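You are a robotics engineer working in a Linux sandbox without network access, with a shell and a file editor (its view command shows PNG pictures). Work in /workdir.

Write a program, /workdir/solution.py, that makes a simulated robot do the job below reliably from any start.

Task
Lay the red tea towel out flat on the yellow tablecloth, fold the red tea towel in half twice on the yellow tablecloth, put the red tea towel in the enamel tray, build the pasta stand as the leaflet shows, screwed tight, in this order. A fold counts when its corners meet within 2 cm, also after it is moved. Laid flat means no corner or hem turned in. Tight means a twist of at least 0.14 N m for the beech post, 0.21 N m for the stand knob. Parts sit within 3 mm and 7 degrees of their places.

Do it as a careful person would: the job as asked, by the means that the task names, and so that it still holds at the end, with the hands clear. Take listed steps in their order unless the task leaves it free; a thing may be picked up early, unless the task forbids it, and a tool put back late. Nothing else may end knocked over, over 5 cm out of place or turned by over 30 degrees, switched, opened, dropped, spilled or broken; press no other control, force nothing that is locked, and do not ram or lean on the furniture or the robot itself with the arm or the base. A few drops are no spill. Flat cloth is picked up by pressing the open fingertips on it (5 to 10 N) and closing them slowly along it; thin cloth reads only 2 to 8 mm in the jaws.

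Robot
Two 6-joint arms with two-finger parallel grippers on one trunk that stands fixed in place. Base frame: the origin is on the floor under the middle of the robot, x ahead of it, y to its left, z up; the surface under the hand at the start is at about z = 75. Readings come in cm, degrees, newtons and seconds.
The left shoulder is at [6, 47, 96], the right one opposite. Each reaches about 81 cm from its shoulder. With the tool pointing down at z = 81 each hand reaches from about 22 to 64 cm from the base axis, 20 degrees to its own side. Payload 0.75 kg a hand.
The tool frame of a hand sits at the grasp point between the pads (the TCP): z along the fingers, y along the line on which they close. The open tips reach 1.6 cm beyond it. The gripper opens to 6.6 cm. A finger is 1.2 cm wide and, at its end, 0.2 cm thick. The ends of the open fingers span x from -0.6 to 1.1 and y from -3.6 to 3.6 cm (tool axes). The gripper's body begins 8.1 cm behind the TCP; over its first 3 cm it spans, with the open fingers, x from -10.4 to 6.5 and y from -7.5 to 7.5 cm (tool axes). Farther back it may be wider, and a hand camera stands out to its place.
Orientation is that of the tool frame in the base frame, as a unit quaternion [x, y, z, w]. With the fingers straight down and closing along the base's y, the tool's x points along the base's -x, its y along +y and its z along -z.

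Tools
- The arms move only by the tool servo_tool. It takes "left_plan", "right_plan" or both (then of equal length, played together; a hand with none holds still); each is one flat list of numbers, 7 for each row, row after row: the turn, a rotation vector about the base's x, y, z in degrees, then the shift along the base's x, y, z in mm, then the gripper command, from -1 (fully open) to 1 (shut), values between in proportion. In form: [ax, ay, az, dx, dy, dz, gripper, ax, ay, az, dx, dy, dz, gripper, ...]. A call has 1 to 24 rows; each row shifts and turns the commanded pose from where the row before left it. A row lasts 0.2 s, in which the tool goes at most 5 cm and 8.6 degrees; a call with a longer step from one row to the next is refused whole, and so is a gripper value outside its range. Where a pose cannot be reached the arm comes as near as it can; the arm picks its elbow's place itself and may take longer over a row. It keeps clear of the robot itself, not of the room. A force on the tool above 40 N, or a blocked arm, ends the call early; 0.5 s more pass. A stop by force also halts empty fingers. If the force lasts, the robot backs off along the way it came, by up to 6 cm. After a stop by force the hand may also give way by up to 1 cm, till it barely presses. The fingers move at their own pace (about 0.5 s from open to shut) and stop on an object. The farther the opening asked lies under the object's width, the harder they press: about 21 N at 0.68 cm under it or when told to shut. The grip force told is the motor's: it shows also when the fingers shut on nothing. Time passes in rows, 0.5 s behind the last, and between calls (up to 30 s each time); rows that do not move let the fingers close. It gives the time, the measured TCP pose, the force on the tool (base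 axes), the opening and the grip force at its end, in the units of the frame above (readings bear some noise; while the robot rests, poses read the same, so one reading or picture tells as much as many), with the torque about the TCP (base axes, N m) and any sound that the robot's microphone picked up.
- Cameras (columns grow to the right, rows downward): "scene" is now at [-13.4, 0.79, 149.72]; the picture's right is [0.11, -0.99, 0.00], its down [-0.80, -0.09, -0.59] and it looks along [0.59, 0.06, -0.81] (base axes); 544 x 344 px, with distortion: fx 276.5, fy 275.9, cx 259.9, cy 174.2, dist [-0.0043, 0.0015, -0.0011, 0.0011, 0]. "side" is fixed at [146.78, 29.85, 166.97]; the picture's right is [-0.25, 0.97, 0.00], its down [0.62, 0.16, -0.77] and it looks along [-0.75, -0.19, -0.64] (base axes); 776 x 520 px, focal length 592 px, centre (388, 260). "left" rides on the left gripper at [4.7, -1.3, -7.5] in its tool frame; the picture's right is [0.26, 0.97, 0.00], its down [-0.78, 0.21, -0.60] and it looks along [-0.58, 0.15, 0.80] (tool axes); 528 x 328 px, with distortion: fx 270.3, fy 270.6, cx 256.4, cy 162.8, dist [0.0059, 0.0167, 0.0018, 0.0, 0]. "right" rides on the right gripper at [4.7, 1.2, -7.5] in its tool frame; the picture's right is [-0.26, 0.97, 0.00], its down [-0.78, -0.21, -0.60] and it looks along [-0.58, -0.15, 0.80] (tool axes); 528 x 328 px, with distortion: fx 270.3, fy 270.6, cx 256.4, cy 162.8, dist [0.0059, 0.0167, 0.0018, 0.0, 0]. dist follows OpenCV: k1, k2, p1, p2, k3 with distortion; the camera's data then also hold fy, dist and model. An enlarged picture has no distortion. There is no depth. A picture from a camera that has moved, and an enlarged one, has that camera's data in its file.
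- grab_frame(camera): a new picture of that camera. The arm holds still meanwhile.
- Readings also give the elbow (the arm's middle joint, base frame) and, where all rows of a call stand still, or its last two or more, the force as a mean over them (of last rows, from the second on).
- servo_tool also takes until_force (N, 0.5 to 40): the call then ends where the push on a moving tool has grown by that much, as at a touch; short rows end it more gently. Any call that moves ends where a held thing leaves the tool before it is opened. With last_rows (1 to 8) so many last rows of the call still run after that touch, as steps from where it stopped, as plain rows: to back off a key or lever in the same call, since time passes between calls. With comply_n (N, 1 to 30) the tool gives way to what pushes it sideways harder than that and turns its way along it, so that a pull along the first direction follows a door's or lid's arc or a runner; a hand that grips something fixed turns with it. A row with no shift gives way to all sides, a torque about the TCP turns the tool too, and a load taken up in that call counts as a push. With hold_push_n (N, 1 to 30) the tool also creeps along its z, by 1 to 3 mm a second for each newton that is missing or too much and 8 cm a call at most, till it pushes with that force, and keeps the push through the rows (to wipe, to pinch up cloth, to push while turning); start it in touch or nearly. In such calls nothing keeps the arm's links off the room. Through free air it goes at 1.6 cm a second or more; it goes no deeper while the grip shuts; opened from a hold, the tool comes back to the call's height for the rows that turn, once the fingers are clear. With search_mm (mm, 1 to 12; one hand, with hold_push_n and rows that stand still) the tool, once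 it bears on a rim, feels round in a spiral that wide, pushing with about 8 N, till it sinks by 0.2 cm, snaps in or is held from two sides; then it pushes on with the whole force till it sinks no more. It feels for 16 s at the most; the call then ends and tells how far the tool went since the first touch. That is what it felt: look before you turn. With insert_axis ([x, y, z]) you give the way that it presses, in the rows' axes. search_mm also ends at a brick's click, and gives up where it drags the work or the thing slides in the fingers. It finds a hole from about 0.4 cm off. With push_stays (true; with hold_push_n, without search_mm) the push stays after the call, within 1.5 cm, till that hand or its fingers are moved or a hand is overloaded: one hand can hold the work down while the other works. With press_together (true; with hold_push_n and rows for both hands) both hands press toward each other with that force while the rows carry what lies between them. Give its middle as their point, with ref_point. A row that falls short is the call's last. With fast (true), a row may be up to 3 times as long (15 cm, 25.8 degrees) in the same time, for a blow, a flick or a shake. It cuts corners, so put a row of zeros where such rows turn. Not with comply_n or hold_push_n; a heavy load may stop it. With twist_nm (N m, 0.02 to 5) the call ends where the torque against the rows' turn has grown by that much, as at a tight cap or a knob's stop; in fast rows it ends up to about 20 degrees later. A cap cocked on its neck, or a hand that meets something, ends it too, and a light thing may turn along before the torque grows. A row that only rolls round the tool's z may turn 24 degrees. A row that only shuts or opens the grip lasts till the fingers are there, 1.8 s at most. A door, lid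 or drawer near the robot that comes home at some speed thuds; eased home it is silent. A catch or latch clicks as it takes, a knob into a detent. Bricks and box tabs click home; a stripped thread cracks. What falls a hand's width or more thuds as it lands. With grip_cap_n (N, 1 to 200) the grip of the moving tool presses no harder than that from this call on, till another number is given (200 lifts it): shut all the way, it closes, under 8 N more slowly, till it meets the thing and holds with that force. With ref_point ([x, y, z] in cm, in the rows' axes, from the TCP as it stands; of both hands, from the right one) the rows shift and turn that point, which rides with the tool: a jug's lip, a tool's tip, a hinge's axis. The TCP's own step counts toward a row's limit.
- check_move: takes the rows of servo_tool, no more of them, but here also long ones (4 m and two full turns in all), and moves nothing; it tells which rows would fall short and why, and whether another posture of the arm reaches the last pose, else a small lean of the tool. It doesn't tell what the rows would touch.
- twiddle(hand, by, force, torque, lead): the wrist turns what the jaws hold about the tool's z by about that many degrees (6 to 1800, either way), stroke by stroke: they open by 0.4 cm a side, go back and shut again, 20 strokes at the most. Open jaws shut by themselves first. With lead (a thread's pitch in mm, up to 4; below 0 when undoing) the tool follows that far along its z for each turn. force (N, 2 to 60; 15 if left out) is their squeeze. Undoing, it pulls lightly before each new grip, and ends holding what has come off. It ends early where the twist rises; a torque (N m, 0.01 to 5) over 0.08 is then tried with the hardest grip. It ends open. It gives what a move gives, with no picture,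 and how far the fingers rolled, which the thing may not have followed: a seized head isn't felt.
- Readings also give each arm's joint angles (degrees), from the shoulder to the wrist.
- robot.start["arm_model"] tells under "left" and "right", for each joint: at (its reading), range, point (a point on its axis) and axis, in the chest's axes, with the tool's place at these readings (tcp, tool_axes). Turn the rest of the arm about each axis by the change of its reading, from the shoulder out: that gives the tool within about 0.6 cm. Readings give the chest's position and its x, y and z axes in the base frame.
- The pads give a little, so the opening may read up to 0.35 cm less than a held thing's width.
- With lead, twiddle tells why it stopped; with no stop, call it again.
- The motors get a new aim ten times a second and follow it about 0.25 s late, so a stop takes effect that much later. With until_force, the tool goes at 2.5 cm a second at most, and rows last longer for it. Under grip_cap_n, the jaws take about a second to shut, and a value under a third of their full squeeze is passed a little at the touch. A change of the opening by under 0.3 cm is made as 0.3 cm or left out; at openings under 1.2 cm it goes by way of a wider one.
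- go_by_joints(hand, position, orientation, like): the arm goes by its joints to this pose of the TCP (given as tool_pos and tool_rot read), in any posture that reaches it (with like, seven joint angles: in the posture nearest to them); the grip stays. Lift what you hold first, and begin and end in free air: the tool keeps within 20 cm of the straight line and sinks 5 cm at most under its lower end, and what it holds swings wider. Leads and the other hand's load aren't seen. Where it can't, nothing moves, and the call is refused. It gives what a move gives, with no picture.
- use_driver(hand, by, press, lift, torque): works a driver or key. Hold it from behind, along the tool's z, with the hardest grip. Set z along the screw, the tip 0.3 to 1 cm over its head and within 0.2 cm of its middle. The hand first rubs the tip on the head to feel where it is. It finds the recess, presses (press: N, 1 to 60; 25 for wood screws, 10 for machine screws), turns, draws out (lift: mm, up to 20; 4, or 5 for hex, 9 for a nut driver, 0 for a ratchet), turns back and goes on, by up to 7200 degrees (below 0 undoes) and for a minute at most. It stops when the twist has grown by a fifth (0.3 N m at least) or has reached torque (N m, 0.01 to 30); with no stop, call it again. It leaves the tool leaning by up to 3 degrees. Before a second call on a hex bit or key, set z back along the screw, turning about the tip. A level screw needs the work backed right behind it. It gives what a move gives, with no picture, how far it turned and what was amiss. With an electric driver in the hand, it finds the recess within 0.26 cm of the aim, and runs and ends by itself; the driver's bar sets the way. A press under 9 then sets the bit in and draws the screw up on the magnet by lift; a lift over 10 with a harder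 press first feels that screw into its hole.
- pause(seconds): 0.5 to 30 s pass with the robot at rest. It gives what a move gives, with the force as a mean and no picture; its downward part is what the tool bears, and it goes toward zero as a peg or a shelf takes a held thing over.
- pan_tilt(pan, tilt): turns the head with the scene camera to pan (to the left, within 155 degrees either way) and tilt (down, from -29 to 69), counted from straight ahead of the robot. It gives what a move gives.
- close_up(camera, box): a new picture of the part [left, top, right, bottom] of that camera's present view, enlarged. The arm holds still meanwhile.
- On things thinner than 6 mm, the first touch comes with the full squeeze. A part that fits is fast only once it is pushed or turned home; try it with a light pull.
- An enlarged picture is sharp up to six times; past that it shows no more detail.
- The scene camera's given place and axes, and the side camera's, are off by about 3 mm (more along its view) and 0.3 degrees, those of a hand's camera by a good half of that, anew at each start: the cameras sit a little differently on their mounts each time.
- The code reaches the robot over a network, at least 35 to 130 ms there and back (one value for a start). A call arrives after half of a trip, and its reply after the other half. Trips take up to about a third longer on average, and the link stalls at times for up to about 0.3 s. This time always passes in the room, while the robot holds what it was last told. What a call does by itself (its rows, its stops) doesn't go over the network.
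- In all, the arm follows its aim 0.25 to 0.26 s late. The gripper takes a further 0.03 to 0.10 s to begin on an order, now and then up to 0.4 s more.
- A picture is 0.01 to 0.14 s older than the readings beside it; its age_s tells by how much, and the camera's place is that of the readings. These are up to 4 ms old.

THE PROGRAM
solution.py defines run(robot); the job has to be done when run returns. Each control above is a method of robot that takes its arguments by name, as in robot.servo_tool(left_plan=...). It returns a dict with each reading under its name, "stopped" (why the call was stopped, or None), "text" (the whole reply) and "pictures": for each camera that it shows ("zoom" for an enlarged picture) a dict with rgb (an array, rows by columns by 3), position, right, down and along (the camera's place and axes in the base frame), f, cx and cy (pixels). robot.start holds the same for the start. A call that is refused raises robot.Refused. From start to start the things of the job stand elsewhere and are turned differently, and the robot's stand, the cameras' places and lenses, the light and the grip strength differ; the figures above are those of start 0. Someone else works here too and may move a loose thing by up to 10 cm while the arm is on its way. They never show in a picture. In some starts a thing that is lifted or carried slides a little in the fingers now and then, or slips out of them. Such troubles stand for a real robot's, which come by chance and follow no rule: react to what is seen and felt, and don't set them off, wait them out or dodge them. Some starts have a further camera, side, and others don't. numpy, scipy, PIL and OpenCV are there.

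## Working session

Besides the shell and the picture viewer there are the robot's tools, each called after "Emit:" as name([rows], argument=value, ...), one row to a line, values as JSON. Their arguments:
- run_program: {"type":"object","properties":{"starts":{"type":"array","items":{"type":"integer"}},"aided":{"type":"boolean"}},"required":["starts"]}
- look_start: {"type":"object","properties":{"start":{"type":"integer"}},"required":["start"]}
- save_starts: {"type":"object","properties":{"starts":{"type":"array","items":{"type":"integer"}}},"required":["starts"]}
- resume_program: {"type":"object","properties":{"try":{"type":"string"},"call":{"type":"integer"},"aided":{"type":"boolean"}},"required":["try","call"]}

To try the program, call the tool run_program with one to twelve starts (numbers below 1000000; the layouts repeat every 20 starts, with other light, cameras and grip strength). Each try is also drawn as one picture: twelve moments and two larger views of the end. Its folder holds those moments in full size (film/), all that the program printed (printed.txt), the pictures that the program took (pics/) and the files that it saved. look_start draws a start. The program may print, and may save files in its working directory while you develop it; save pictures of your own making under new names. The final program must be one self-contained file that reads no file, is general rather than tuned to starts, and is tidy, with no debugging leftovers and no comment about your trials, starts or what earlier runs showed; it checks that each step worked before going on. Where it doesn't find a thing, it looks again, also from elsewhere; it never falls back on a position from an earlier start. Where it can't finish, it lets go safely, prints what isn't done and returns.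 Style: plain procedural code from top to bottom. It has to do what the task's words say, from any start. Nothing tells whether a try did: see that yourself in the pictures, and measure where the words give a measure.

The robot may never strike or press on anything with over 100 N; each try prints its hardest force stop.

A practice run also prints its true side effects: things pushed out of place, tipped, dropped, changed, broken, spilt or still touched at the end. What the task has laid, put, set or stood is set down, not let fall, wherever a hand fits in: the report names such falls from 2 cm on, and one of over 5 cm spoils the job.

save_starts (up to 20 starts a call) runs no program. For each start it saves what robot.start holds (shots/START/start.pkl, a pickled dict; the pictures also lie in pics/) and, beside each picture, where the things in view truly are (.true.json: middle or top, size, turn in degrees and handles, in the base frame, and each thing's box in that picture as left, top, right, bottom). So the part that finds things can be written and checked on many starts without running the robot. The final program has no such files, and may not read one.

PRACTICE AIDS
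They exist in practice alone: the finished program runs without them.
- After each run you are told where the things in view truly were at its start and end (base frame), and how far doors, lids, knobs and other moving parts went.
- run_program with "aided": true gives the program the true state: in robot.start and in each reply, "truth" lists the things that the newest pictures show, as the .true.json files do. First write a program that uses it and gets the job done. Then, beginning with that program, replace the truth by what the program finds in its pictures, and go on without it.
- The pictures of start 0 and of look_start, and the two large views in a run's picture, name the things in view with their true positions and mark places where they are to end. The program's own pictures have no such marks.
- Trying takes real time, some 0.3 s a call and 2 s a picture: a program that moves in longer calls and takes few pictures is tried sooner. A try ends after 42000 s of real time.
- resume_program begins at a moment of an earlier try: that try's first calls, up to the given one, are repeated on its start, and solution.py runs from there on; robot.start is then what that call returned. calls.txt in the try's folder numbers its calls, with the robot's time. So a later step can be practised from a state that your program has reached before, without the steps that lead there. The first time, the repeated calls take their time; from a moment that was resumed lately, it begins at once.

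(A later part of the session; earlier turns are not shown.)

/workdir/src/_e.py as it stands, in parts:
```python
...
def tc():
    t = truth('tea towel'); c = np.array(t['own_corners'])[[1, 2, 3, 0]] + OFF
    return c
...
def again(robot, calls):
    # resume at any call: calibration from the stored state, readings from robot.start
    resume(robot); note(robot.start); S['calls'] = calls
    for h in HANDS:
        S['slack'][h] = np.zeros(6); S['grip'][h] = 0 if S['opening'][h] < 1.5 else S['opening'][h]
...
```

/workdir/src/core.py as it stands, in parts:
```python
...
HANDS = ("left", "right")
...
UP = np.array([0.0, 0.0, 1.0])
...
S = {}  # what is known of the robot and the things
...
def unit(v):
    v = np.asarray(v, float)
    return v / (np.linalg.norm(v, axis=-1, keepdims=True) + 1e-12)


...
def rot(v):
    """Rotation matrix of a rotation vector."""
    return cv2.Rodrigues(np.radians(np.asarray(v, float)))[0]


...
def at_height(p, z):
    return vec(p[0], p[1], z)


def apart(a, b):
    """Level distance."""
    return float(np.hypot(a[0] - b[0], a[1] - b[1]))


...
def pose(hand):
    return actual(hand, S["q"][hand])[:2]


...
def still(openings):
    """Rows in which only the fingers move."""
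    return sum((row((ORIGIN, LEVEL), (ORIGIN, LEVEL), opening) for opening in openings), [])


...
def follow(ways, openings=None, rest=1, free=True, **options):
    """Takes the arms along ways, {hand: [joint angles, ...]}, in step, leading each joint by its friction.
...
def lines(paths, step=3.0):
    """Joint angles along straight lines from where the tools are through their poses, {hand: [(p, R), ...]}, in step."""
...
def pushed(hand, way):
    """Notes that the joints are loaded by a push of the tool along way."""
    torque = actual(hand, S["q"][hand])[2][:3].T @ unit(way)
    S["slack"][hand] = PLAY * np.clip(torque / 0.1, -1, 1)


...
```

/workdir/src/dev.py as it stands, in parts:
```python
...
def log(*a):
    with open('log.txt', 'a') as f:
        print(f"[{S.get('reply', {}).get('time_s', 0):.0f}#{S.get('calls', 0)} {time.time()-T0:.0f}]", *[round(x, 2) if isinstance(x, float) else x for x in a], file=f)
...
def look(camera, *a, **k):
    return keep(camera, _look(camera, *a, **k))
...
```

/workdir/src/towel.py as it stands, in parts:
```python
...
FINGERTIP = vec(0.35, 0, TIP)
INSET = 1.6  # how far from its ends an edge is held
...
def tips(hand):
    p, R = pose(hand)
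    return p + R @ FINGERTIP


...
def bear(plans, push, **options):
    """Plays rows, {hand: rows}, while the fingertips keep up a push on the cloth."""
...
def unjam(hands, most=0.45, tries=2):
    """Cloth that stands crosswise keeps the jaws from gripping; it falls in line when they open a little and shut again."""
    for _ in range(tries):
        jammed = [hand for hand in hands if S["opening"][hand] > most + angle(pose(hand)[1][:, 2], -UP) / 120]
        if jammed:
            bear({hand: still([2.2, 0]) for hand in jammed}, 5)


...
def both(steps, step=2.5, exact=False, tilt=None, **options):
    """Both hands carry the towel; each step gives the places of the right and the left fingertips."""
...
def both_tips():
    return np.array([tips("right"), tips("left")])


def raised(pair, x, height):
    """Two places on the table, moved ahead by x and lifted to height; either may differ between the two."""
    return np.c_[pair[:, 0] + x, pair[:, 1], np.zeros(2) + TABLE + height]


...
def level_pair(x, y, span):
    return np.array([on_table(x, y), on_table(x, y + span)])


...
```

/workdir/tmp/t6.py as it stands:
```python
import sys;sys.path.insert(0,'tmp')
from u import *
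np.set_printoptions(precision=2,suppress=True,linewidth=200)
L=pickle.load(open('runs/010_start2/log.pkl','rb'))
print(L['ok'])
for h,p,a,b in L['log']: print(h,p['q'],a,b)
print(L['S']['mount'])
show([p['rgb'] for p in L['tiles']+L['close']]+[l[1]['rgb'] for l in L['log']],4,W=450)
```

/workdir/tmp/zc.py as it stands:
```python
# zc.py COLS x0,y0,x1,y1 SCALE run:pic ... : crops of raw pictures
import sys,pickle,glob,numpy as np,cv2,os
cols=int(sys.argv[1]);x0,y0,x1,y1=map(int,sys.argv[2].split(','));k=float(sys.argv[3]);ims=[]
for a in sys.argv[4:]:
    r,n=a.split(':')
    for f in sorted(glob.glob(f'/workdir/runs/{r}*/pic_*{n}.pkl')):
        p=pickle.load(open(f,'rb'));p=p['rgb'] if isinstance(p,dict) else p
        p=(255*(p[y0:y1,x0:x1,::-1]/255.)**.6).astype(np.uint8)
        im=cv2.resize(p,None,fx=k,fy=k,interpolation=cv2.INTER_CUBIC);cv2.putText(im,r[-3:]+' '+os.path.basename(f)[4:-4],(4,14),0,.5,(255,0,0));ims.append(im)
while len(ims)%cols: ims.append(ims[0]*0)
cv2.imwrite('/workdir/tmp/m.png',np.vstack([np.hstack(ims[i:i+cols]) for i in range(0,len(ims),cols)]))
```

View /workdir/tmp/m.png

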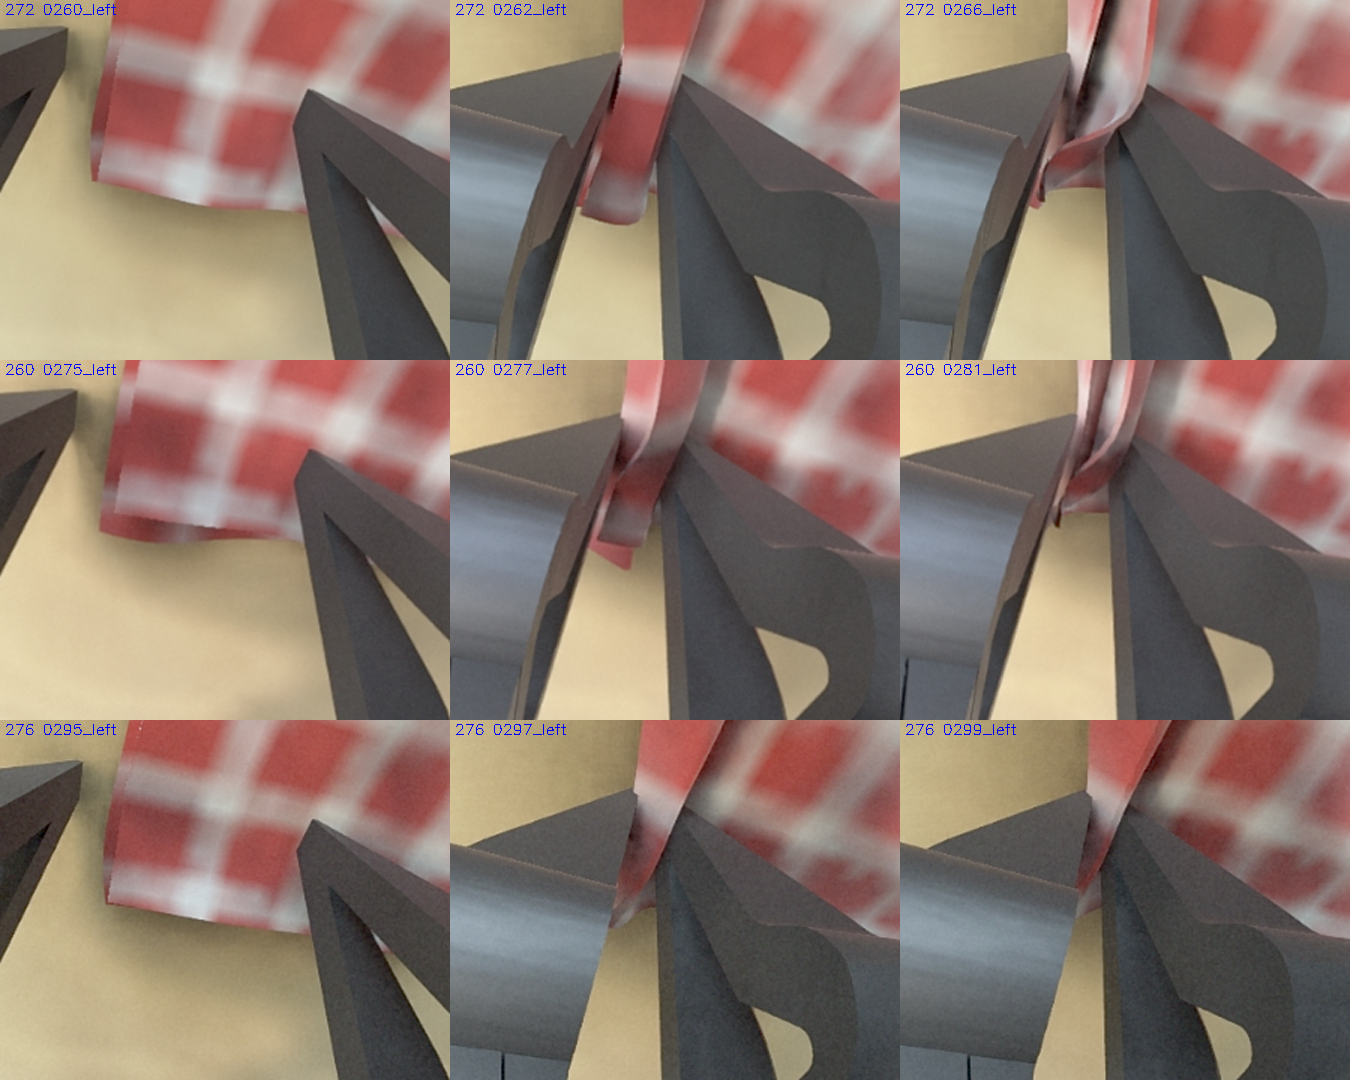

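```bash
cd /workdir; ls runs | grep -E '^15[89]'; tail -32 runs/159*/solution.py | cut -c1-220; cat mk.sh; cat src/t6.py; cat src/x.py | cut -c1-200; grep -n "def follow" -A32 src/core.py; grep -n "def pushed" -A10 src/core.py;  grep -n "def row" -A8 src/core.py
```

```text
158_start260
159_start260
        travel({'left': fingertips('left', p, 5, yaw + a, 0)}, TABLE + 7, opening=OPEN); look('left'); tw('before')
_run = run
def run(robot):
    try: _run(robot)
    except Exception as e: log('CRASH', traceback.format_exc() if 'time limit' not in str(e) else e); print('CRASH', str(e)[:80])
_tp = tp
def tp(name):
    _tp(name)
    if name in ('rod', 'knob'):
        try:
            t = [truth(n)['turn'] for n in ('foot', 'post', 'hub', 'knob')]; log('   TURNS', *[round(wrap(b - a)) for a, b in zip(t, t[1:])])
        except Exception as e: log('   TURNS ?', repr(e)[:40], truth('knob') and list(truth('knob')))
LIMIT = 900
def jam(tag):
    look('left'); t = tc(); log('JAM', tag, 'o', S['opening']['left'], 'tips', tips('left').round(1), 'c2', (t[2] - tips('left')).round(1), 'c3', (t[3] - tips('left')).round(1), '01', (t[1] - t[0]).round(1))
def rising(hand, up=1.1):
    # shut while rising, then take hold again
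    bear({hand: still([2.4])}, 3)
    rows = sum((row((ORIGIN, LEVEL), (z * UP, LEVEL), o) for z, o in ((0.5, 2.4), (up / 3, 2.1), (up / 3, 1.7), (up / 3, 1.3), (0, 0))), [])
    call('servo_tool', **{hand + '_plan': rows}); jam('risen')
    bear({hand: still([1.6] * 5 + [0])}, 5); jam('again')
def _run(robot):
    again(robot, 0)
    for h in HANDS: pushed(h, -UP)
    jam('start')
    for k in range(3):
        if S['opening']['left'] > 0.95: rising('left')
    follow(lines({hand: [(pose(hand)[0] + 0.5 * UP, pose(hand)[1])] for hand in HANDS}, 0.13))
    S["twist"] = dict.fromkeys(HANDS, 0); length = 28
    pair = level_pair(0, INSET + 1.2, apart(*both_tips()))
    both([raised(both_tips(), 0.5, 1.5), raised(both_tips(), 2, 5), raised(pair, 0.85 * length - 1.8, 0.2 * length + 5.4)], 1.2, True)
    jam('drawn')
#!/bin/sh
# mk.sh EXP [cp]: x.py + exp
cat src/x.py src/$1.py > src/_e.py && python3 build.py _e ${2:-runs/011_start0/cp_cal.pkl}
LIMIT = 4300
K = START % 20
_attempt = attempt
def attempt(step, *a, tries=3):
    if step is fold_and_stow:
        try: step(); log('PASS ok')
        except (Failed, TimeoutError) as e: log('PASS failed', e)
        errs('PASS'); let_down(); sz('end', vec(*truth('tea towel')['centre']), 11)
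        return
    return _attempt(step, *a, tries=5 if step is lay_flat else tries)
_see_layers = see_layers
def see_layers(corner, inward, beside, fold):
    c, short, over = r = _see_layers(corner, inward, beside, fold)
    t = tc(); t = t[np.sort(np.argsort(np.linalg.norm(t - c, axis=1))[:2 * fold])]
    if fold == 1: t = t[np.argsort(t[:, 2])]
    log('OVERLAP %d short %4.1f over %4.1f' % (fold, short, over), 'in', ((t - c) @ inward).round(1), 'side', ((t - c) @ beside).round(1), 'z', (t - c)[:, 2].round(1), 'W%.1f' % max(norm(a - b) for a in t for b in t))
    return r
_even_up = even_up
def even_up(*a):
    log('EVEN', a, _even_up(*a)); return True
OFF = vec(0.4, 0.25, 0)
def tc():
    t = truth('tea towel'); c = np.array(t['own_corners'])[[1, 2, 3, 0]] + OFF
    return c
def tw(name, seen=None, side=False):
    if side: sv(name)
    try:
        t = truth('tea towel'); c = tc()
        log(name, *[' '.join(f'{v:.1f}' for v in p) + ' |' for p in c], 'open', t['lies_open'], 'top', t['top_z'], '' if seen is None else 'seen ' + ' '.join('-' if p is None else '(%.1f %.1f)' % tupl
    except Exception as e: log(name, 'no truth', seen)
def errs(name, pairs=((0, 1), (3, 2), (0, 3), (1, 2), (0, 2), (1, 3))):
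    t = tc(); log('   ERR', name, *[f"{a}{b}:{np.linalg.norm(t[a] - t[b]):.1f}({(t[a] - t[b])[0]:.1f},{(t[a] - t[b])[1]:.1f})" for a, b in pairs])
def sv(name):
    if not S.get('noside'):
        try: dump(f"pic_{S['calls']+1:04d}_{name}_s", call('close_up', camera='side', box=[330, 130, 690, 371])['pictures']['zoom']['rgb'])
        except Exception as e: log(e)
def hs(name=''):
    log('   ', name, *[f"{h} {tips(h).round(1)} t{np.degrees(pose(h)[1][2, 1]):.2f} o{S['opening'][h]} F{S['force'][h].round(1)}" for h in S.get('hs', HANDS)])
def fresh(robot):
    old = pickle.loads(zlib.decompress(base64.b64decode(STATE)))
    setup(robot); mount_cameras(robot.start)
    for k in ('errors', 'mount', 'parts'): S[k] = old[k]
    follow(lines({'left': [(shoulder('left') + vec(27, 12, 3), tool(20))], 'right': [(shoulder('right') + vec(22, 33, 3), tool(50))]}, 4.5)); point_head(8, 50)
def again(robot, calls):
    # resume at any call: calibration from the stored state, readings from robot.start
    resume(robot); note(robot.start); S['calls'] = calls
    for h in HANDS:
        S['slack'][h] = np.zeros(6); S['grip'][h] = 0 if S['opening'][h] < 1.5 else S['opening'][h]
def tp(name):
    if name == 'rod':
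        h = truth('hub'); rods = [o for o in S['truth'] if 'rod' in o['name'] and o['centre'][2] > 80]
        return h and log('   rods', *[f"{bearing(vec(*o['centre']) - h['centre']):.0f}:{ROD + FACE - apart(o['centre'], h['centre']):.2f}/{o['tilt']}" for o in rods])
    for o in S['truth']:
        if name in o['name']: log('   true', o['name'], np.array(o['centre']) + OFF, {k: v for k, v in o.items() if k not in ('name', 'centre', 'size', 'box')})
def sz(name, p, r=15):
    try:
        c = prepared(call('grab_frame', camera='side')['pictures']['side']) if 'side' not in S['lens'] else S['lens']['side']
        S['lens']['side'] = c; u = project(c, p); w = max(r * c['f'] / norm(p - c['eye']), 44)
        dump(f"pic_{S['calls']+1:04d}_{name}_s", call('close_up', camera='side', box=[int(u[0] - 1.49 * w), int(u[1] - w), int(u[0] + 1.49 * w), int(u[1] + w)])['pictures']['zoom']['rgb'])
    except Exception as e: log(e)
def text(r): log('   |', ' '.join(l for l in r['text'].split('\n') if not any(k in l for k in ('_tool_', 'elbow', 'joint', 'chest', 'head pan', 'time_s', 'right_')))[:600])
def errs(name):
    t = tc(); d = {(a, b): t[a] - t[b] for a, b in ((0, 1), (3, 2), (0, 3), (1, 2), (0, 2), (1, 3))}
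    d = {k: v for k, v in d.items() if norm(v) < 12}; w = max([norm(v) for v in d.values()] + [0]); name += " W%.1f" % w; d = {k: v for k, v in d.items() if len(d) < 6 or k[0] == 0}
    if d: log('   ERR', name, *[f"{a}{b}:{norm(v):.1f}({v[0]:.1f},{v[1]:.1f},{v[2]:.1f})" for (a, b), v in d.items()])
def film(*names):
    global tw
    tw0 = tw
    def tw(name, *a):
        tw0(name, *a)
        if name in names: look('scene', box_corners((18, 42), (11, 47), (TABLE - 3, TABLE + 3)))
import os
try: START = int(os.getcwd().split('start')[-1])
except ValueError: START = 0
def peek(on):
    if on: look('left')
def views(corner, yaw):
    # the corner stack from two sides
    for a in (-50, -110):
        R = tool(yaw + a); p = at_height(corner, TABLE + 6.5) + 0.0 * heading(yaw + a)
        travel({'left': fingertips('left', p, 5, yaw + a, 0)}, TABLE + 7, opening=OPEN); look('left'); tw('before')
_run = run
def run(robot):
    try: _run(robot)
    except Exception as e: log('CRASH', traceback.format_exc() if 'time limit' not in str(e) else e); print('CRASH', str(e)[:80])
_tp = tp
def tp(name):
    _tp(name)
    if name in ('rod', 'knob'):
        try:
            t = [truth(n)['turn'] for n in ('foot', 'post', 'hub', 'knob')]; log('   TURNS', *[round(wrap(b - a)) for a, b in zip(t, t[1:])])
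        except Exception as e: log('   TURNS ?', repr(e)[:40], truth('knob') and list(truth('knob')))
235:def follow(ways, openings=None, rest=1, free=True, **options):
236-    """Takes the arms along ways, {hand: [joint angles, ...]}, in step, leading each joint by its friction.
237-
238-    With free false, what an arm falls short of its way is remembered as the push that it keeps up.
239-    """
240-    S["grip"].update(openings or {})
241-    targets, runs, plans, size = {}, {}, {hand: [] for hand in ways}, 3 if options.get("fast") else 1
242-    for hand, way in ways.items():
243-        q, slack, run = S["q"][hand], S["slack"][hand], np.zeros(6)
244-        targets[hand] = [q + slack]
245-        for k, step in enumerate(way):
246-            slack = np.clip(np.clip(slack, -PLAY, PLAY) + PLAY * (step - q) / 0.03, -PLAY, PLAY)
247-            targets[hand] += [q + slack] * (k == 0) + [step + slack]
248-            q, run = step, run * (run * (step - q) >= 0) + step - q
249-        runs[hand] = run
250-    aims = {hand: [forward(hand, q) for q in qs] for hand, qs in targets.items()}
251-    if all(abs(qs[1] - qs[0]).max() < 0.5 for qs in targets.values()):
252-        aims = {hand: poses[:1] + poses[2:] for hand, poses in aims.items()}
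253-    for k in range(1, min(map(len, aims.values()))):
254-        whole = [row(poses[k - 1], poses[k], 0) for poses in aims.values()]
255-        n = int(max(max(norm(r[:3]) / 8.4, norm(r[3:6]) / 49) for r in whole) / size) + 1
256-        for hand, poses in aims.items():
257-            plans[hand] += row(poses[k - 1], poses[k], S["grip"][hand], 1 / n) * n
258-    plans = {hand + "_plan": rows + still([S["grip"][hand]] * rest) for hand, rows in plans.items()}
259-    for first in range(0, min(map(len, plans.values())), 24 * 7):
260-        reply = call("servo_tool", **{name: rows[first:first + 24 * 7] for name, rows in plans.items()}, **options)
261-        if reply["stopped"]:
262-            break
263-    for hand, run in runs.items():
264-        slack = targets[hand][-1] - S["q"][hand]
265-        followed = (abs(run) > 0.7) | ((S["q"][hand] - ways[hand][-1] + run) * np.sign(run) > 0.1) & (abs(run) > 0.03)
266-        if not reply["stopped"]:
267-            S["slack"][hand] = np.where(followed, PLAY * np.sign(run), np.clip(slack, -PLAY, PLAY)) if free else slack
398:def pushed(hand, way):
399-    """Notes that the joints are loaded by a push of the tool along way."""
400-    torque = actual(hand, S["q"][hand])[2][:3].T @ unit(way)
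401-    S["slack"][hand] = PLAY * np.clip(torque / 0.1, -1, 1)
402-
403-
404-def bias(hand, push):
405-    """Takes the lead out of the joints and sets their aims so that the tool pushes with that force where it is."""
406-    q = S["q"][hand]
407-    aim = q + actual(hand, q)[2][:3].T @ push / STIFFNESS
408-    rows = row(forward(hand, q + S["slack"][hand]), forward(hand, aim), S["grip"][hand])
217:def row(a, b, opening, share=1.0):
218-    """A row of servo_tool that goes that share of the way from the aim a to the aim b."""
219-    turn, shift = rotvec(b[1] @ a[1].T), 10 * (b[0] - a[0])
220-    return [float(v) for v in (*turn * share, *shift * share, np.clip(1 - 2 * opening / OPEN, -1, 1))]
221-
222-
223-def still(openings):
224-    """Rows in which only the fingers move."""
225-    return sum((row((ORIGIN, LEVEL), (ORIGIN, LEVEL), opening) for opening in openings), [])
```

```bash
cd /workdir; cat > src/j1.py <<'E'
LIMIT = 3000
def jam(tag):
    look('left'); t = tc(); log('JAM', tag, 'o', S['opening']['left'], 'tips', tips('left').round(1), 'c2', (t[2] - tips('left')).round(1), 'c3', (t[3] - tips('left')).round(1), '01', (t[1] - t[0]).round(1))
def sidestep(hand, inward, by):
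    p, R = pose(hand)
    tipped = rot(14 * np.cross(inward, UP)) @ R
    q = tips(hand) - tipped @ FINGERTIP + 0.25 * UP
    bear({hand: still([2.2])}, 3, push_stays=True)
    follow(lines({hand: [(q, tipped), (q + by, tipped), (p + by, R)]}, 0.6), hold_push_n=3, insert_axis=[0, 0, -1], push_stays=True)
    jam('stepped')
    bear({hand: still([2.2, 0])}, 5); jam('again')
def _run(robot):
    again(robot, 0)
    for h in HANDS: pushed(h, -UP)
    jam('start')
    unjam(['left'], 0.95, 1); jam('unjammed')
    v = unit(at_height(tips('left') - tips('right'), 0))
    for by in (-1.2, -1.2, 2):
        if S['opening']['left'] > 0.95: sidestep('left', np.cross(UP, v), by * v)
    follow(lines({hand: [(pose(hand)[0] + 0.5 * UP, pose(hand)[1])] for hand in HANDS}, 0.13))
    S["twist"] = dict.fromkeys(HANDS, 0); length = 28
    pair = level_pair(0, INSET + 1.2, apart(*both_tips()))
    both([raised(both_tips(), 0.5, 1.5), raised(both_tips(), 2, 5), raised(pair, 0.85 * length - 1.8, 0.2 * length + 5.4)], 1.2, True)
    jam('drawn')
E
./mk.sh j1 runs/157_start260/cp_even1.pkl; grep JAM runs/158*/log.txt runs/159*/log.txt | cut -c1-170
```

```text
call 243
runs/159_start260/log.txt:[473#1 12] JAM start o 1.12 tips [38.9 27.  75.2] c2 [1.2 2.1 2.1] c3 [1.2 3.8 0.2] 01 [-1.5 -0.1  0.2]
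runs/159_start260/log.txt:[477#4 24] JAM risen o 1.1 tips [37.8 27.3 75.5] c2 [1.1 1.2 2.7] c3 [ 1.7  3.3 -0.4] 01 [-1.2 -0.2  0.1]
runs/159_start260/log.txt:[480#6 35] JAM again o 1.08 tips [38.3 26.9 75.3] c2 [1.  0.7 3.3] c3 [ 1.1  3.4 -0.2] 01 [-1.2 -0.1  0.3]
runs/159_start260/log.txt:[488#9 63] JAM risen o 0.34 tips [37.5 27.4 75.3] c2 [0.4 0.7 3.8] c3 [ 1.2  3.4 -0.1] 01 [-1.3  0.9  1.6]
runs/159_start260/log.txt:[490#11 74] JAM again o 0.29 tips [38.1 27.  75.2] c2 [0.4 0.1 3.7] c3 [1.3 3.2 0.1] 01 [-1.2  1.1  1.9]
runs/159_start260/log.txt:[498#15 106] JAM drawn o 0.29 tips [44.3 28.2 86. ] c2 [0.3 0.2 3.7] c3 [ 1.   3.3 -0.1] 01 [2.  0.7 0.2]
```

Emit:
resume_program(try="157_start260", call=276, aided=true)

```text
start 260: the program ran to its end; ended at 499 s after 17 calls; force stops 0; side effects: towel tray was pushed out of place; pasta towel is still touched; picture: runs/161_start260/film.png
truly, at the start (base frame, cm): red tea towel middle [46.5, 27.3, 76.0], its own corners [[29.7, 34.5, 75.1], [28.4, 21.3, 75.1], [63.8, 21.8, 75.1], [61.5, 36.3, 75.1]], 51% lying open; yellow tablecloth top [58.6, 16.1, 75.0], turned -90.0 degrees; towel tray top [39.6, 48.6, 75.4], turned -75.0 degrees; marble foot middle [50.1, 3.1, 77.6], turned -90.0 degrees; walnut hub middle [34.6, 5.1, 77.0], turned -90.0 degrees; brass washer middle [49.1, -12.9, 76.9], turned -90.0 degrees; drying rod middle [36.1, -2.4, 77.1], turned -90.0 degrees; drying rod middle [36.1, -6.2, 77.1], turned -90.0 degrees; drying rod middle [36.1, -10.0, 77.1], turned -90.0 degrees; drying rod middle [36.1, -13.8, 77.1], turned -90.0 degrees; drying rod middle [36.1, -17.6, 77.1], turned -90.0 degrees; drying rod middle [36.1, -21.4, 77.1], turned -90.0 degrees; drying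 rod middle [36.1, -25.3, 77.1], turned -90.0 degrees; drying rod middle [36.1, -29.0, 77.1], turned -90.0 degrees; beech post middle [55.6, -17.8, 77.7], turned 0.0 degrees; stand knob middle [49.1, -20.9, 77.4], turned -90.0 degrees
truly, at the end (base frame, cm): red tea towel middle [37.1, 21.6, 79.2], its own corners [[45.1, 29.9, 86.5], [27.0, 31.8, 75.1], [27.1, 31.6, 75.3], [44.1, 27.8, 89.6]], 37% lying open; yellow tablecloth top [58.6, 16.1, 75.0], turned -90.0 degrees; towel tray top [53.7, 61.1, 75.4], turned -5.0 degrees; marble foot middle [50.1, 3.1, 77.6], turned -90.0 degrees; walnut hub middle [34.6, 5.1, 77.0], turned -90.0 degrees; brass washer middle [49.1, -12.9, 76.9], turned -90.0 degrees; drying rod middle [36.1, -2.5, 77.1], turned -90.0 degrees; drying rod middle [36.1, -6.3, 77.1], turned -90.0 degrees; drying rod middle [36.1, -10.1, 77.1], turned -90.0 degrees; drying rod middle [36.1, -13.9, 77.1], turned -90.0 degrees; drying rod middle [36.1, -17.7, 77.1], turned -90.0 degrees; drying rod middle [36.1, -21.5, 77.1], turned -90.0 degrees; drying rod middle [36.1, -25.3, 77.1], turned -90.0 degrees; drying rod middle [36.1, -29.1, 77.1], turned -90.0 degrees; beech post middle [55.6, -17.8, 77.7], turned 0.0 degrees; stand knob middle [49.1, -20.9, 77.4], turned -90.0 degrees
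```

```bash
cd /workdir; grep JAM runs/161*/log.txt | cut -c1-170; python3 tmp/zc.py 4 130,60,430,300 1.1 161_start260:_left
```

```text
[473#1 12] JAM start o 1.12 tips [38.9 27.  75.2] c2 [1.2 2.1 2.1] c3 [1.2 3.8 0.2] 01 [-1.5 -0.1  0.2]
[474#3 20] JAM unjammed o 1.14 tips [38.5 27.  75.2] c2 [1.3 2.2 2.1] c3 [1.2 3.9 0.1] 01 [-1.4 -0.2  0.1]
[479#6 42] JAM stepped o 1.04 tips [38.7 25.7 75.2] c2 [1.  1.2 2.6] c3 [3.1 2.1 0.6] 01 [-1.3 -0.2  0.1]
[481#8 49] JAM again o 1.08 tips [38.7 25.7 75.2] c2 [1.1 1.5 2.8] c3 [3.2 2.4 0.4] 01 [-1.3 -0.2  0.2]
[485#11 71] JAM stepped o 1.04 tips [39.3 24.  75.2] c2 [1.  1.6 3.1] c3 [1.9 4.7 0.2] 01 [-1.6 -0.1  0.2]
[492#13 104] JAM again o 0.38 tips [39.5 23.9 75.2] c2 [0.1 2.8 3.5] c3 [2.1 4.5 0.4] 01 [-1.5 -0.1  0.3]
[499#17 143] JAM drawn o 0.36 tips [44.2 25.4 86.1] c2 [0.3 2.7 3.5] c3 [1.3 4.8 0.4] 01 [ 0.1 -0.2  0.2]
```

View /workdir/tmp/m.png

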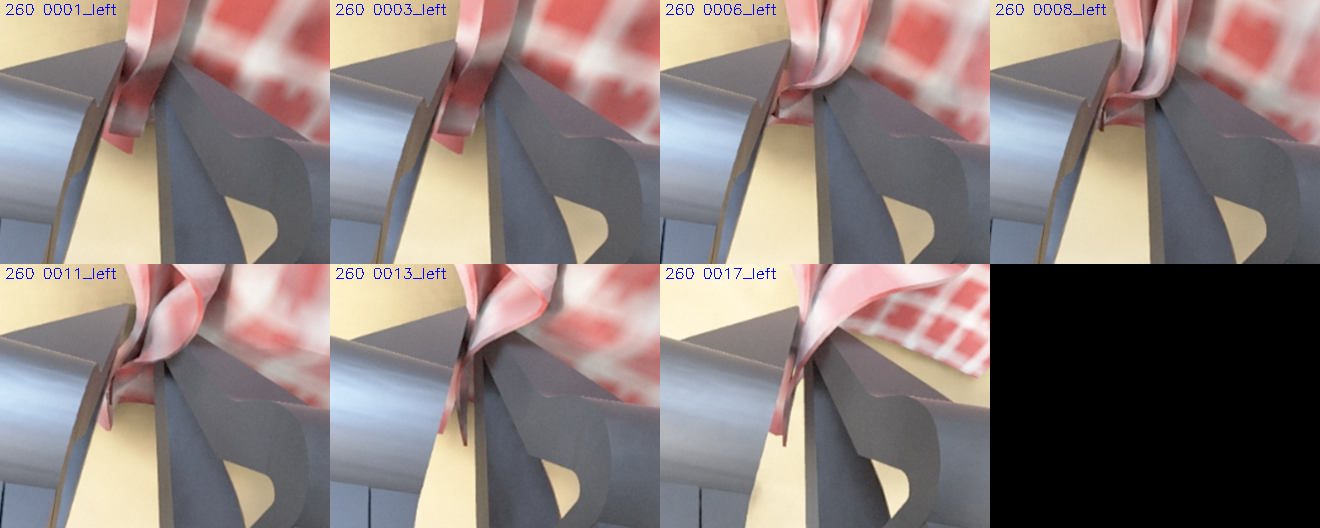

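```bash
cd /workdir; sed -i 's/    bear({hand: still(\[2.2\])}, 3, push_stays=True)/    S["grip"][hand] = 2.2; bear({hand: still([2.2])}, 3, push_stays=True)/; s/    bear({hand: still(\[2.2, 0\])}, 5); jam/    S["grip"][hand] = 0; bear({hand: still([2.2, 0])}, 5); jam/' src/j1.py; ./mk.sh j1 runs/157_start260/cp_even1.pkl
```

```text
call 243
```

Emit:
resume_program(try="157_start260", call=276, aided=true)

```text
start 260: the program ran to its end; ended at 493 s after 12 calls; force stops 0; side effects: towel tray was pushed out of place; pasta towel is still touched; picture: runs/162_start260/film.png
truly, at the start (base frame, cm): red tea towel middle [46.5, 27.3, 76.0], its own corners [[29.7, 34.5, 75.1], [28.4, 21.3, 75.1], [63.8, 21.8, 75.1], [61.5, 36.3, 75.1]], 51% lying open; yellow tablecloth top [58.6, 16.1, 75.0], turned -90.0 degrees; towel tray top [39.6, 48.6, 75.4], turned -75.0 degrees; marble foot middle [50.1, 3.1, 77.6], turned -90.0 degrees; walnut hub middle [34.6, 5.1, 77.0], turned -90.0 degrees; brass washer middle [49.1, -12.9, 76.9], turned -90.0 degrees; drying rod middle [36.1, -2.4, 77.1], turned -90.0 degrees; drying rod middle [36.1, -6.2, 77.1], turned -90.0 degrees; drying rod middle [36.1, -10.0, 77.1], turned -90.0 degrees; drying rod middle [36.1, -13.8, 77.1], turned -90.0 degrees; drying rod middle [36.1, -17.6, 77.1], turned -90.0 degrees; drying rod middle [36.1, -21.4, 77.1], turned -90.0 degrees; drying rod middle [36.1, -25.3, 77.1], turned -90.0 degrees; drying rod middle [36.1, -29.0, 77.1], turned -90.0 degrees; beech post middle [55.6, -17.8, 77.7], turned 0.0 degrees; stand knob middle [49.1, -20.9, 77.4], turned -90.0 degrees
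truly, at the end (base frame, cm): red tea towel middle [37.0, 22.0, 79.1], its own corners [[44.5, 31.0, 86.2], [26.4, 32.1, 75.1], [26.4, 31.8, 75.4], [44.2, 29.5, 89.2]], 38% lying open; yellow tablecloth top [58.6, 16.1, 75.0], turned -90.0 degrees; towel tray top [53.7, 61.1, 75.4], turned -5.0 degrees; marble foot middle [50.1, 3.1, 77.6], turned -90.0 degrees; walnut hub middle [34.6, 5.1, 77.0], turned -90.0 degrees; brass washer middle [49.1, -12.9, 76.9], turned -90.0 degrees; drying rod middle [36.1, -2.5, 77.1], turned -90.0 degrees; drying rod middle [36.1, -6.3, 77.1], turned -90.0 degrees; drying rod middle [36.1, -10.1, 77.1], turned -90.0 degrees; drying rod middle [36.1, -13.9, 77.1], turned -90.0 degrees; drying rod middle [36.1, -17.7, 77.1], turned -90.0 degrees; drying rod middle [36.1, -21.5, 77.1], turned -90.0 degrees; drying rod middle [36.1, -25.3, 77.1], turned -90.0 degrees; drying rod middle [36.1, -29.1, 77.1], turned -90.0 degrees; beech post middle [55.6, -17.8, 77.7], turned 0.0 degrees; stand knob middle [49.1, -20.9, 77.4], turned -90.0 degrees
```

```bash
cd /workdir; grep JAM runs/162*/log.txt | cut -c1-170; python3 tmp/zc.py 4 130,60,430,300 1.1 162_start260:_left
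```

```text
[473#1 10] JAM start o 1.12 tips [38.9 27.  75.2] c2 [1.2 2.1 2.1] c3 [1.2 3.8 0.2] 01 [-1.5 -0.1  0.2]
[474#3 16] JAM unjammed o 1.14 tips [38.5 27.  75.2] c2 [1.3 2.2 2.1] c3 [1.2 3.9 0.1] 01 [-1.4 -0.2  0.1]
[480#6 36] JAM stepped o 2.19 tips [38.8 25.8 75.2] c2 [1.9 2.7 2.9] c3 [ 2.   4.  -0.1] 01 [-1.4 -0.2  0.2]
[486#8 66] JAM again o 0.36 tips [38.9 25.5 75.2] c2 [0.5 2.9 3.2] c3 [0.7 4.3 0.1] 01 [-1.3 -0.2  0.1]
[493#12 93] JAM drawn o 0.36 tips [44.3 26.9 86. ] c2 [0.3 2.9 3.2] c3 [0.6 4.4 0.2] 01 [ 0.  -0.3  0.3]
```

View /workdir/tmp/m.png

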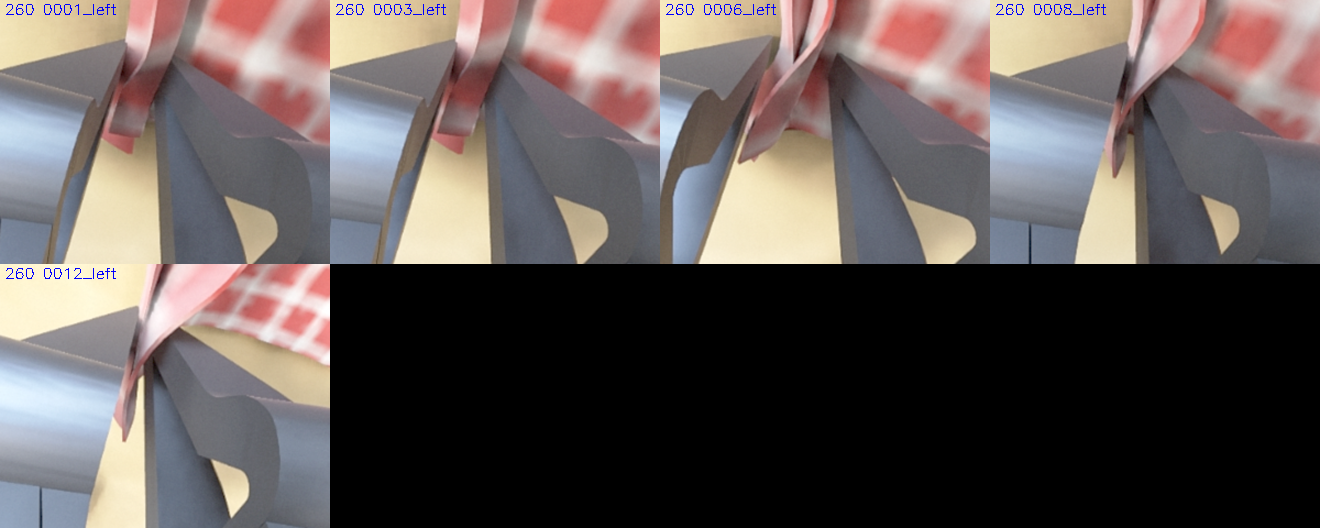

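```bash
cd /workdir/tmp
cat > op1.py <<'E'
import re,glob,sys,os,numpy as np
for R in sys.argv[1:]:
  for d in sorted(glob.glob(f'/workdir/runs/{R}_*')):
    if not os.path.exists(d+'/log.txt'): continue
    L=open(d+'/log.txt').read().split('\n'); out=[]
    for i,l in enumerate(L):
        if ' pinched left' in l:
            o=re.findall(r' o([\d.]+)',l); kind='F' if 'lean' in L[i+2] else 'e'
            nxt=[x for x in L[i:i+14] if 'AGAIN' in x]
            out.append(f"{kind}{float(o[0]):.1f}/{float(o[1]):.1f}"+('!' if nxt and 'slipped' in nxt[0] else ''))
            if kind=='F': break
    print(d[-3:],*out,end=' | ')
E
python3 op1.py 156 157 160; echo; python3 rg.py 155 156 157 160 | cut -c1-150
```

```text
240 e0.3/0.3 F0.2/0.2 | 241 e0.3/0.4 | 242 e0.2/0.3 F0.2/0.2 | 243 e0.3/0.3 F0.3/0.8 | 244 e0.3/0.3 e0.2/0.3 F0.2/0.5 | 245 e1.5/0.3 F0.2/0.2 | 246 e0.9/0.3 e0.3/0.4 F0.4/0.8 | 247 e0.4/0.3 F0.2/0.6 | 248 e1.5/0.3 e0.4/0.3 e0.3/0.3 F0.3/0.3 | 249 e0.2/0.3 e0.3/0.3 F0.3/0.5 | 251 e1.5/0.3 e0.3/0.3 F0.3/0.7 | 258 e1.2/0.3 e0.2/0.3 e0.3/0.3 F0.2/0.4 | 260 e0.7/0.3 e0.2/0.2 F0.2/0.2 | 261 e0.3/0.3 F0.2/0.2 | 262 e1.4/0.3 F0.3/0.6 | 264 e0.9/0.3 F0.2/0.5 | 265 e1.2/0.3 F0.2/0.2 | 272 e1.2/0.3 F0.2/0.5 | 273 e0.2/0.3 F0.4/0.6 | 274 e0.3/0.3 F0.2/0.7 | 275 e0.3/0.3 e1.4/0.3! e0.2/0.3 F0.3/0.2 | 276 e1.4/0.3 e1.3/0.3 F0.2/0.2 | 277 e0.3/0.3 F0.2/0.3 | 279 e1.2/0.3 e0.7/0.3 e0.3/0.3 F0.3/0.7 | 280 e0.6/0.3 F0.3/0.2 | 281 e0.3/0.3 e0.3/0.3 F0.2/0.7 | 282 e0.3/0.3 F0.2/0.2 | 283 e0.3/0.3 F0.2/0.2 | 284 e0.3/0.3 e0.2/0.3 e0.2/0.3 F0.2/0.7 | 286 e0.3/0.3 e0.4/0.3 e0.3/0.3 e0.3/0.3 F0.2/0.7 | 287 e0.3/0.2 e0.3/0.3 F0.2/0.6 | 288 e0.2/0.3 e0.2/0.3 F0.2/0.7 | 289 e0.2/1.4 | 290 e0.3/0.4 F0.2/0.2 | 291 e0.4/0.3 e0.2/0.3 F0.2/0.6 | 298 e0.4/0.3 F0.3/0.2 | 
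```

```bash
cd /workdir; for r in 155 156 157 160; do grep -h '^SPARE' runs/${r}_start*/solution.py | head -1; done; cat tmp/rg.py | head -30; python3 tmp/rg.py 155 156 157 | cut -c1-150
```

```text
SPARE = {1: vec(0.65, 1.2), 2: vec(0.15, 0.15)}
SPARE = {1: vec(0.55, 1.15), 2: vec(0.15, 0.15)}
SPARE = {1: vec(0.55, 1.15), 2: vec(0.15, 0.15)}
SPARE = {1: vec(0.75, 1.75), 2: vec(0.15, 0.15)}
import sys,glob,re,os,numpy as np
f=lambda s:np.array([float(x) for x in s.split()])
for run in sys.argv[1:]:
  for d in sorted(glob.glob(f'runs/{run}_*')):
    if not os.path.exists(d+'/log.txt'): continue
    t=open(d+'/log.txt').read().split('PASS')[0]
    def allm(seg,k): return [(float(m[0]),float(m[1]),f(m[2]),f(m[3]),f(m[4]),float(m[5])) for m in re.findall(r'OVERLAP %d short\s*(\S+) over\s*(\S+) in \[([^]]*)\] side \[([^]]*)\] z \[([^]]*)\] W(\S+)'%k,seg)]
    a=t.split('checkpoint in'); m2=allm(a[0],2)
    if not m2: continue
    segs=t.split('EVEN')
    m1=allm(t,1)
    if len(segs)>2: e=[allm(s,1)[-1] for s in segs[:2]]
    else: e=m1[:1]+m1[-1:]
    ex=[f(x) for x in re.findall(r'SWING.*excess \[([^]]*)\]',t.split('checkpoint fold1')[0])][-1]
    ex2=[f(x) for x in re.findall(r'SWING.*excess \[([^]]*)\]',t)][-1]
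    def s(m): return 'c1 %4.1f %4.1f c2 %4.1f %4.1f D %4.1f G %4.1f z%4.1f W%3.1f'%(m[2][1]-m[2][0],m[3][1]-m[3][0],m[2][2]-m[2][0],m[3][2]-m[3][0],m[2][3]-m[2][2],m[3][2]-m[3][3],m[4][3]-m[4][0],m[5])
    m3=allm(a[1],2) if len(a)>1 else []
    print(d.split('start')[1],'%4.1f%5.1f'%tuple(ex),'b',*['%4.1f'%(x[2][0]-x[2][1]) for x in e],'lat',*['%4.1f'%(x[3][0]-x[3][1]) for x in e],'|',s(m2[0])[13:],'|',s(m3[0]) if m3 else '')
200  0.0  0.3 b -0.2 -0.1 lat  0.5 -0.2 | c2 -0.6  0.9 D  2.3 G  2.0 z 0.1 W3.1 | 
201  0.2  0.0 b  0.0 -0.1 lat  0.5 -0.6 | c2 -1.7  0.8 D  1.4 G  1.2 z 1.4 W2.3 | c1  0.5  0.4 c2 -0.3  0.6 D  1.3 G  1.8 z 0.4 W2.3
202 -0.2  0.4 b  0.7 -0.6 lat -0.4  0.1 | c2 -0.5  0.6 D  1.2 G  1.0 z 0.9 W1.6 | c1  0.2  0.3 c2 -0.2  0.7 D  1.2 G  0.6 z 0.6 W1.4
203  0.4  0.4 b -0.5 -0.5 lat  0.2 -0.3 | c2 -0.3  0.5 D  1.0 G  1.5 z 1.5 W2.1 | c1  0.3  0.7 c2  0.3  0.3 D  0.3 G  1.6 z-0.1 W2.0
204 -1.0  0.6 b  0.4 -0.9 lat  0.1  0.2 | c2 -1.2  1.1 D  0.9 G  1.2 z 1.5 W1.8 | 
205 -0.2  0.3 b -0.3 -1.1 lat -0.4 -0.5 | c2 -1.0  1.9 D  0.9 G  1.5 z 1.2 W2.1 | 
206 -0.6  0.3 b -0.8 -0.7 lat  0.4 -0.4 | c2 -0.1  1.3 D  2.1 G  2.3 z 1.1 W3.2 | c1  0.6 -0.4 c2  0.1  1.4 D  0.1 G  1.8 z 2.2 W2.4
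207 -1.3  0.6 b  3.1 -0.5 lat -1.8  1.5 | c2 -1.1 -4.1 D  3.8 G -0.1 z 0.2 W5.0 | c1 -5.9 -1.5 c2 -9.2 -1.6 D  1.7 G -0.8 z 0.2 W9.4
210  0.1  0.5 b -0.3 -1.0 lat  0.4 -0.5 | c2 -3.0  0.6 D  4.0 G  1.9 z 0.2 W4.4 | 
211  0.1  0.1 b -0.1 -0.1 lat  0.5  0.0 | c2 -1.7  0.6 D  0.6 G  1.1 z 0.5 W1.8 | c1  0.1  0.4 c2 -1.1  0.6 D  3.4 G  0.8 z 2.2 W4.1
240 -0.4  0.1 b  0.8 -0.2 lat  0.2 -0.2 | c2 -1.2  0.7 D  2.3 G  0.7 z 1.9 W3.2 | c1 -0.4  1.1 c2 -2.7  3.2 D 12.1 G -14.4 z-0.3 W20.0
242 -0.1  0.3 b -0.1 -1.0 lat -0.1  0.0 | c2 -2.4  2.5 D  0.6 G  1.3 z 0.6 W3.5 | c1 -0.5  0.6 c2 -2.3  3.0 D  0.9 G  1.3 z-0.5 W3.8
243  0.0 -0.1 b  0.4 -0.8 lat -0.4  0.4 | c2 -1.3  0.8 D  2.2 G  1.7 z 1.0 W3.4 | c1  1.1 -0.5 c2 -0.4  1.1 D  0.6 G  2.0 z 0.0 W3.8
244 -0.4  0.3 b -0.2 -0.4 lat  0.3 -0.3 | c2 -0.5  0.3 D  1.9 G  1.0 z-0.2 W2.2 | c1  0.3 -2.3 c2 -12.9  0.1 D  2.2 G  2.3 z 1.2 W13.5
246 -0.5  0.2 b  0.7 -0.4 lat  0.1  0.2 | c2 -1.1  1.6 D  2.2 G  1.6 z 2.3 W3.0 | c1  0.4  0.5 c2 -1.2  1.9 D  1.6 G  1.2 z 1.5 W2.3
247  0.1  0.5 b -0.1 -0.4 lat  0.4  0.0 | c2 -1.1  1.0 D  1.1 G  1.0 z 1.0 W1.7 | c1  0.1  0.4 c2 -0.1  1.8 D  1.1 G  1.3 z 0.6 W2.3
248  0.1  0.2 b  0.5 -0.3 lat  0.5 -0.1 | c2 -2.8  1.5 D  3.8 G  2.0 z 1.7 W4.5 | c1  1.1 -0.1 c2 -1.1  2.0 D  1.6 G  2.8 z 0.6 W4.1
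249 -0.3 -0.1 b  0.9 -0.2 lat -0.3  0.1 | c2 -0.7  0.4 D  1.7 G  0.7 z 1.4 W2.2 | c1  0.2  0.3 c2 -0.5  0.5 D  1.2 G  0.6 z 0.3 W1.4
251 -0.4  0.3 b -0.1 -0.7 lat  0.1  0.0 | c2 -0.9  1.4 D  1.2 G  1.2 z 1.3 W1.8 | c1  0.4  0.1 c2 -0.8  0.8 D  1.5 G  1.0 z 1.8 W2.1
258 -0.1  0.2 b  0.2 -0.9 lat  0.1 -0.1 | c2 -0.9  1.2 D  1.6 G  1.5 z 1.4 W2.3 | 
260 -0.6  0.6 b  0.9 -0.9 lat -0.2  0.2 | c2 -2.3  0.9 D  3.6 G  1.0 z 2.4 W4.1 | c1  0.6  0.1 c2 -1.4  1.8 D  2.2 G  1.6 z 1.9 W3.5
261 -0.1  0.3 b  0.2 -1.1 lat -0.2  0.2 | c2 -0.8  1.1 D  0.4 G  1.0 z 1.1 W1.6 | c1  0.4  0.6 c2 -0.6  1.6 D  0.9 G  0.9 z 1.1 W1.8
262  0.1  0.3 b -0.3 -1.1 lat  0.1 -0.4 | c2 -0.4  1.2 D  1.7 G  2.0 z 1.1 W2.7 | c1  0.2  0.7 c2 -0.1  1.4 D  1.1 G  1.3 z 0.3 W1.7
264  0.1  0.3 b  0.1 -0.6 lat  0.0  0.2 | c2 -1.2  1.7 D  0.9 G  0.6 z 1.1 W2.4 | c1 -0.3  0.5 c2 -1.7  1.9 D  0.7 G  0.2 z 0.6 W2.6
265 -0.4  0.3 b  0.8 -0.4 lat -0.2  0.5 | c2 -1.9  2.5 D  3.0 G -0.8 z 0.5 W4.9 | 
272  0.0  0.4 b  0.6 -0.3 lat  0.1  0.1 | c2 -3.0  0.9 D  3.1 G  1.2 z 1.4 W4.2 | c1  0.9 -0.2 c2 -0.6  2.1 D  0.7 G  2.2 z 1.0 W4.2
273 -0.6  0.5 b  0.7 -0.4 lat -0.2  0.4 | c2 -1.4  3.4 D  5.2 G  3.7 z 0.4 W6.4 | c1 -3.1 -8.0 c2 -1.6 -2.3 D -2.8 G  8.0 z 0.0 W11.2
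274  0.1  0.5 b -0.3 -1.1 lat -0.2 -0.1 | c2  0.1  0.8 D  1.7 G  1.4 z 0.3 W2.3 | c1 -0.2  0.4 c2 -0.4  0.8 D  1.2 G  1.2 z 0.8 W1.7
275  0.2  0.4 b -0.5 -0.3 lat  0.3 -0.2 | c2 -1.5  0.9 D 15.1 G -2.6 z 1.1 W15.4 | 
276  0.0  0.0 b  0.7 -0.7 lat -0.1  0.2 | c2 -1.5  0.8 D  0.8 G  0.8 z 1.2 W1.9 | c1  0.2  0.0 c2 -1.1  0.9 D  1.1 G  0.8 z 1.1 W1.6
277  0.1 -0.1 b  0.2 -0.5 lat  0.6 -0.3 | c2 -0.1  0.2 D  2.0 G  1.4 z 1.5 W2.8 | c1  0.0  0.4 c2  0.0 -0.2 D  0.6 G  1.0 z 1.4 W2.1
279 -0.3  0.3 b  0.4 -0.5 lat  0.1 -0.1 | c2 -0.4  0.1 D  1.7 G  1.8 z 1.2 W2.5 | c1  0.1  0.4 c2 -0.3  0.4 D  1.3 G  1.2 z 0.9 W1.9
```

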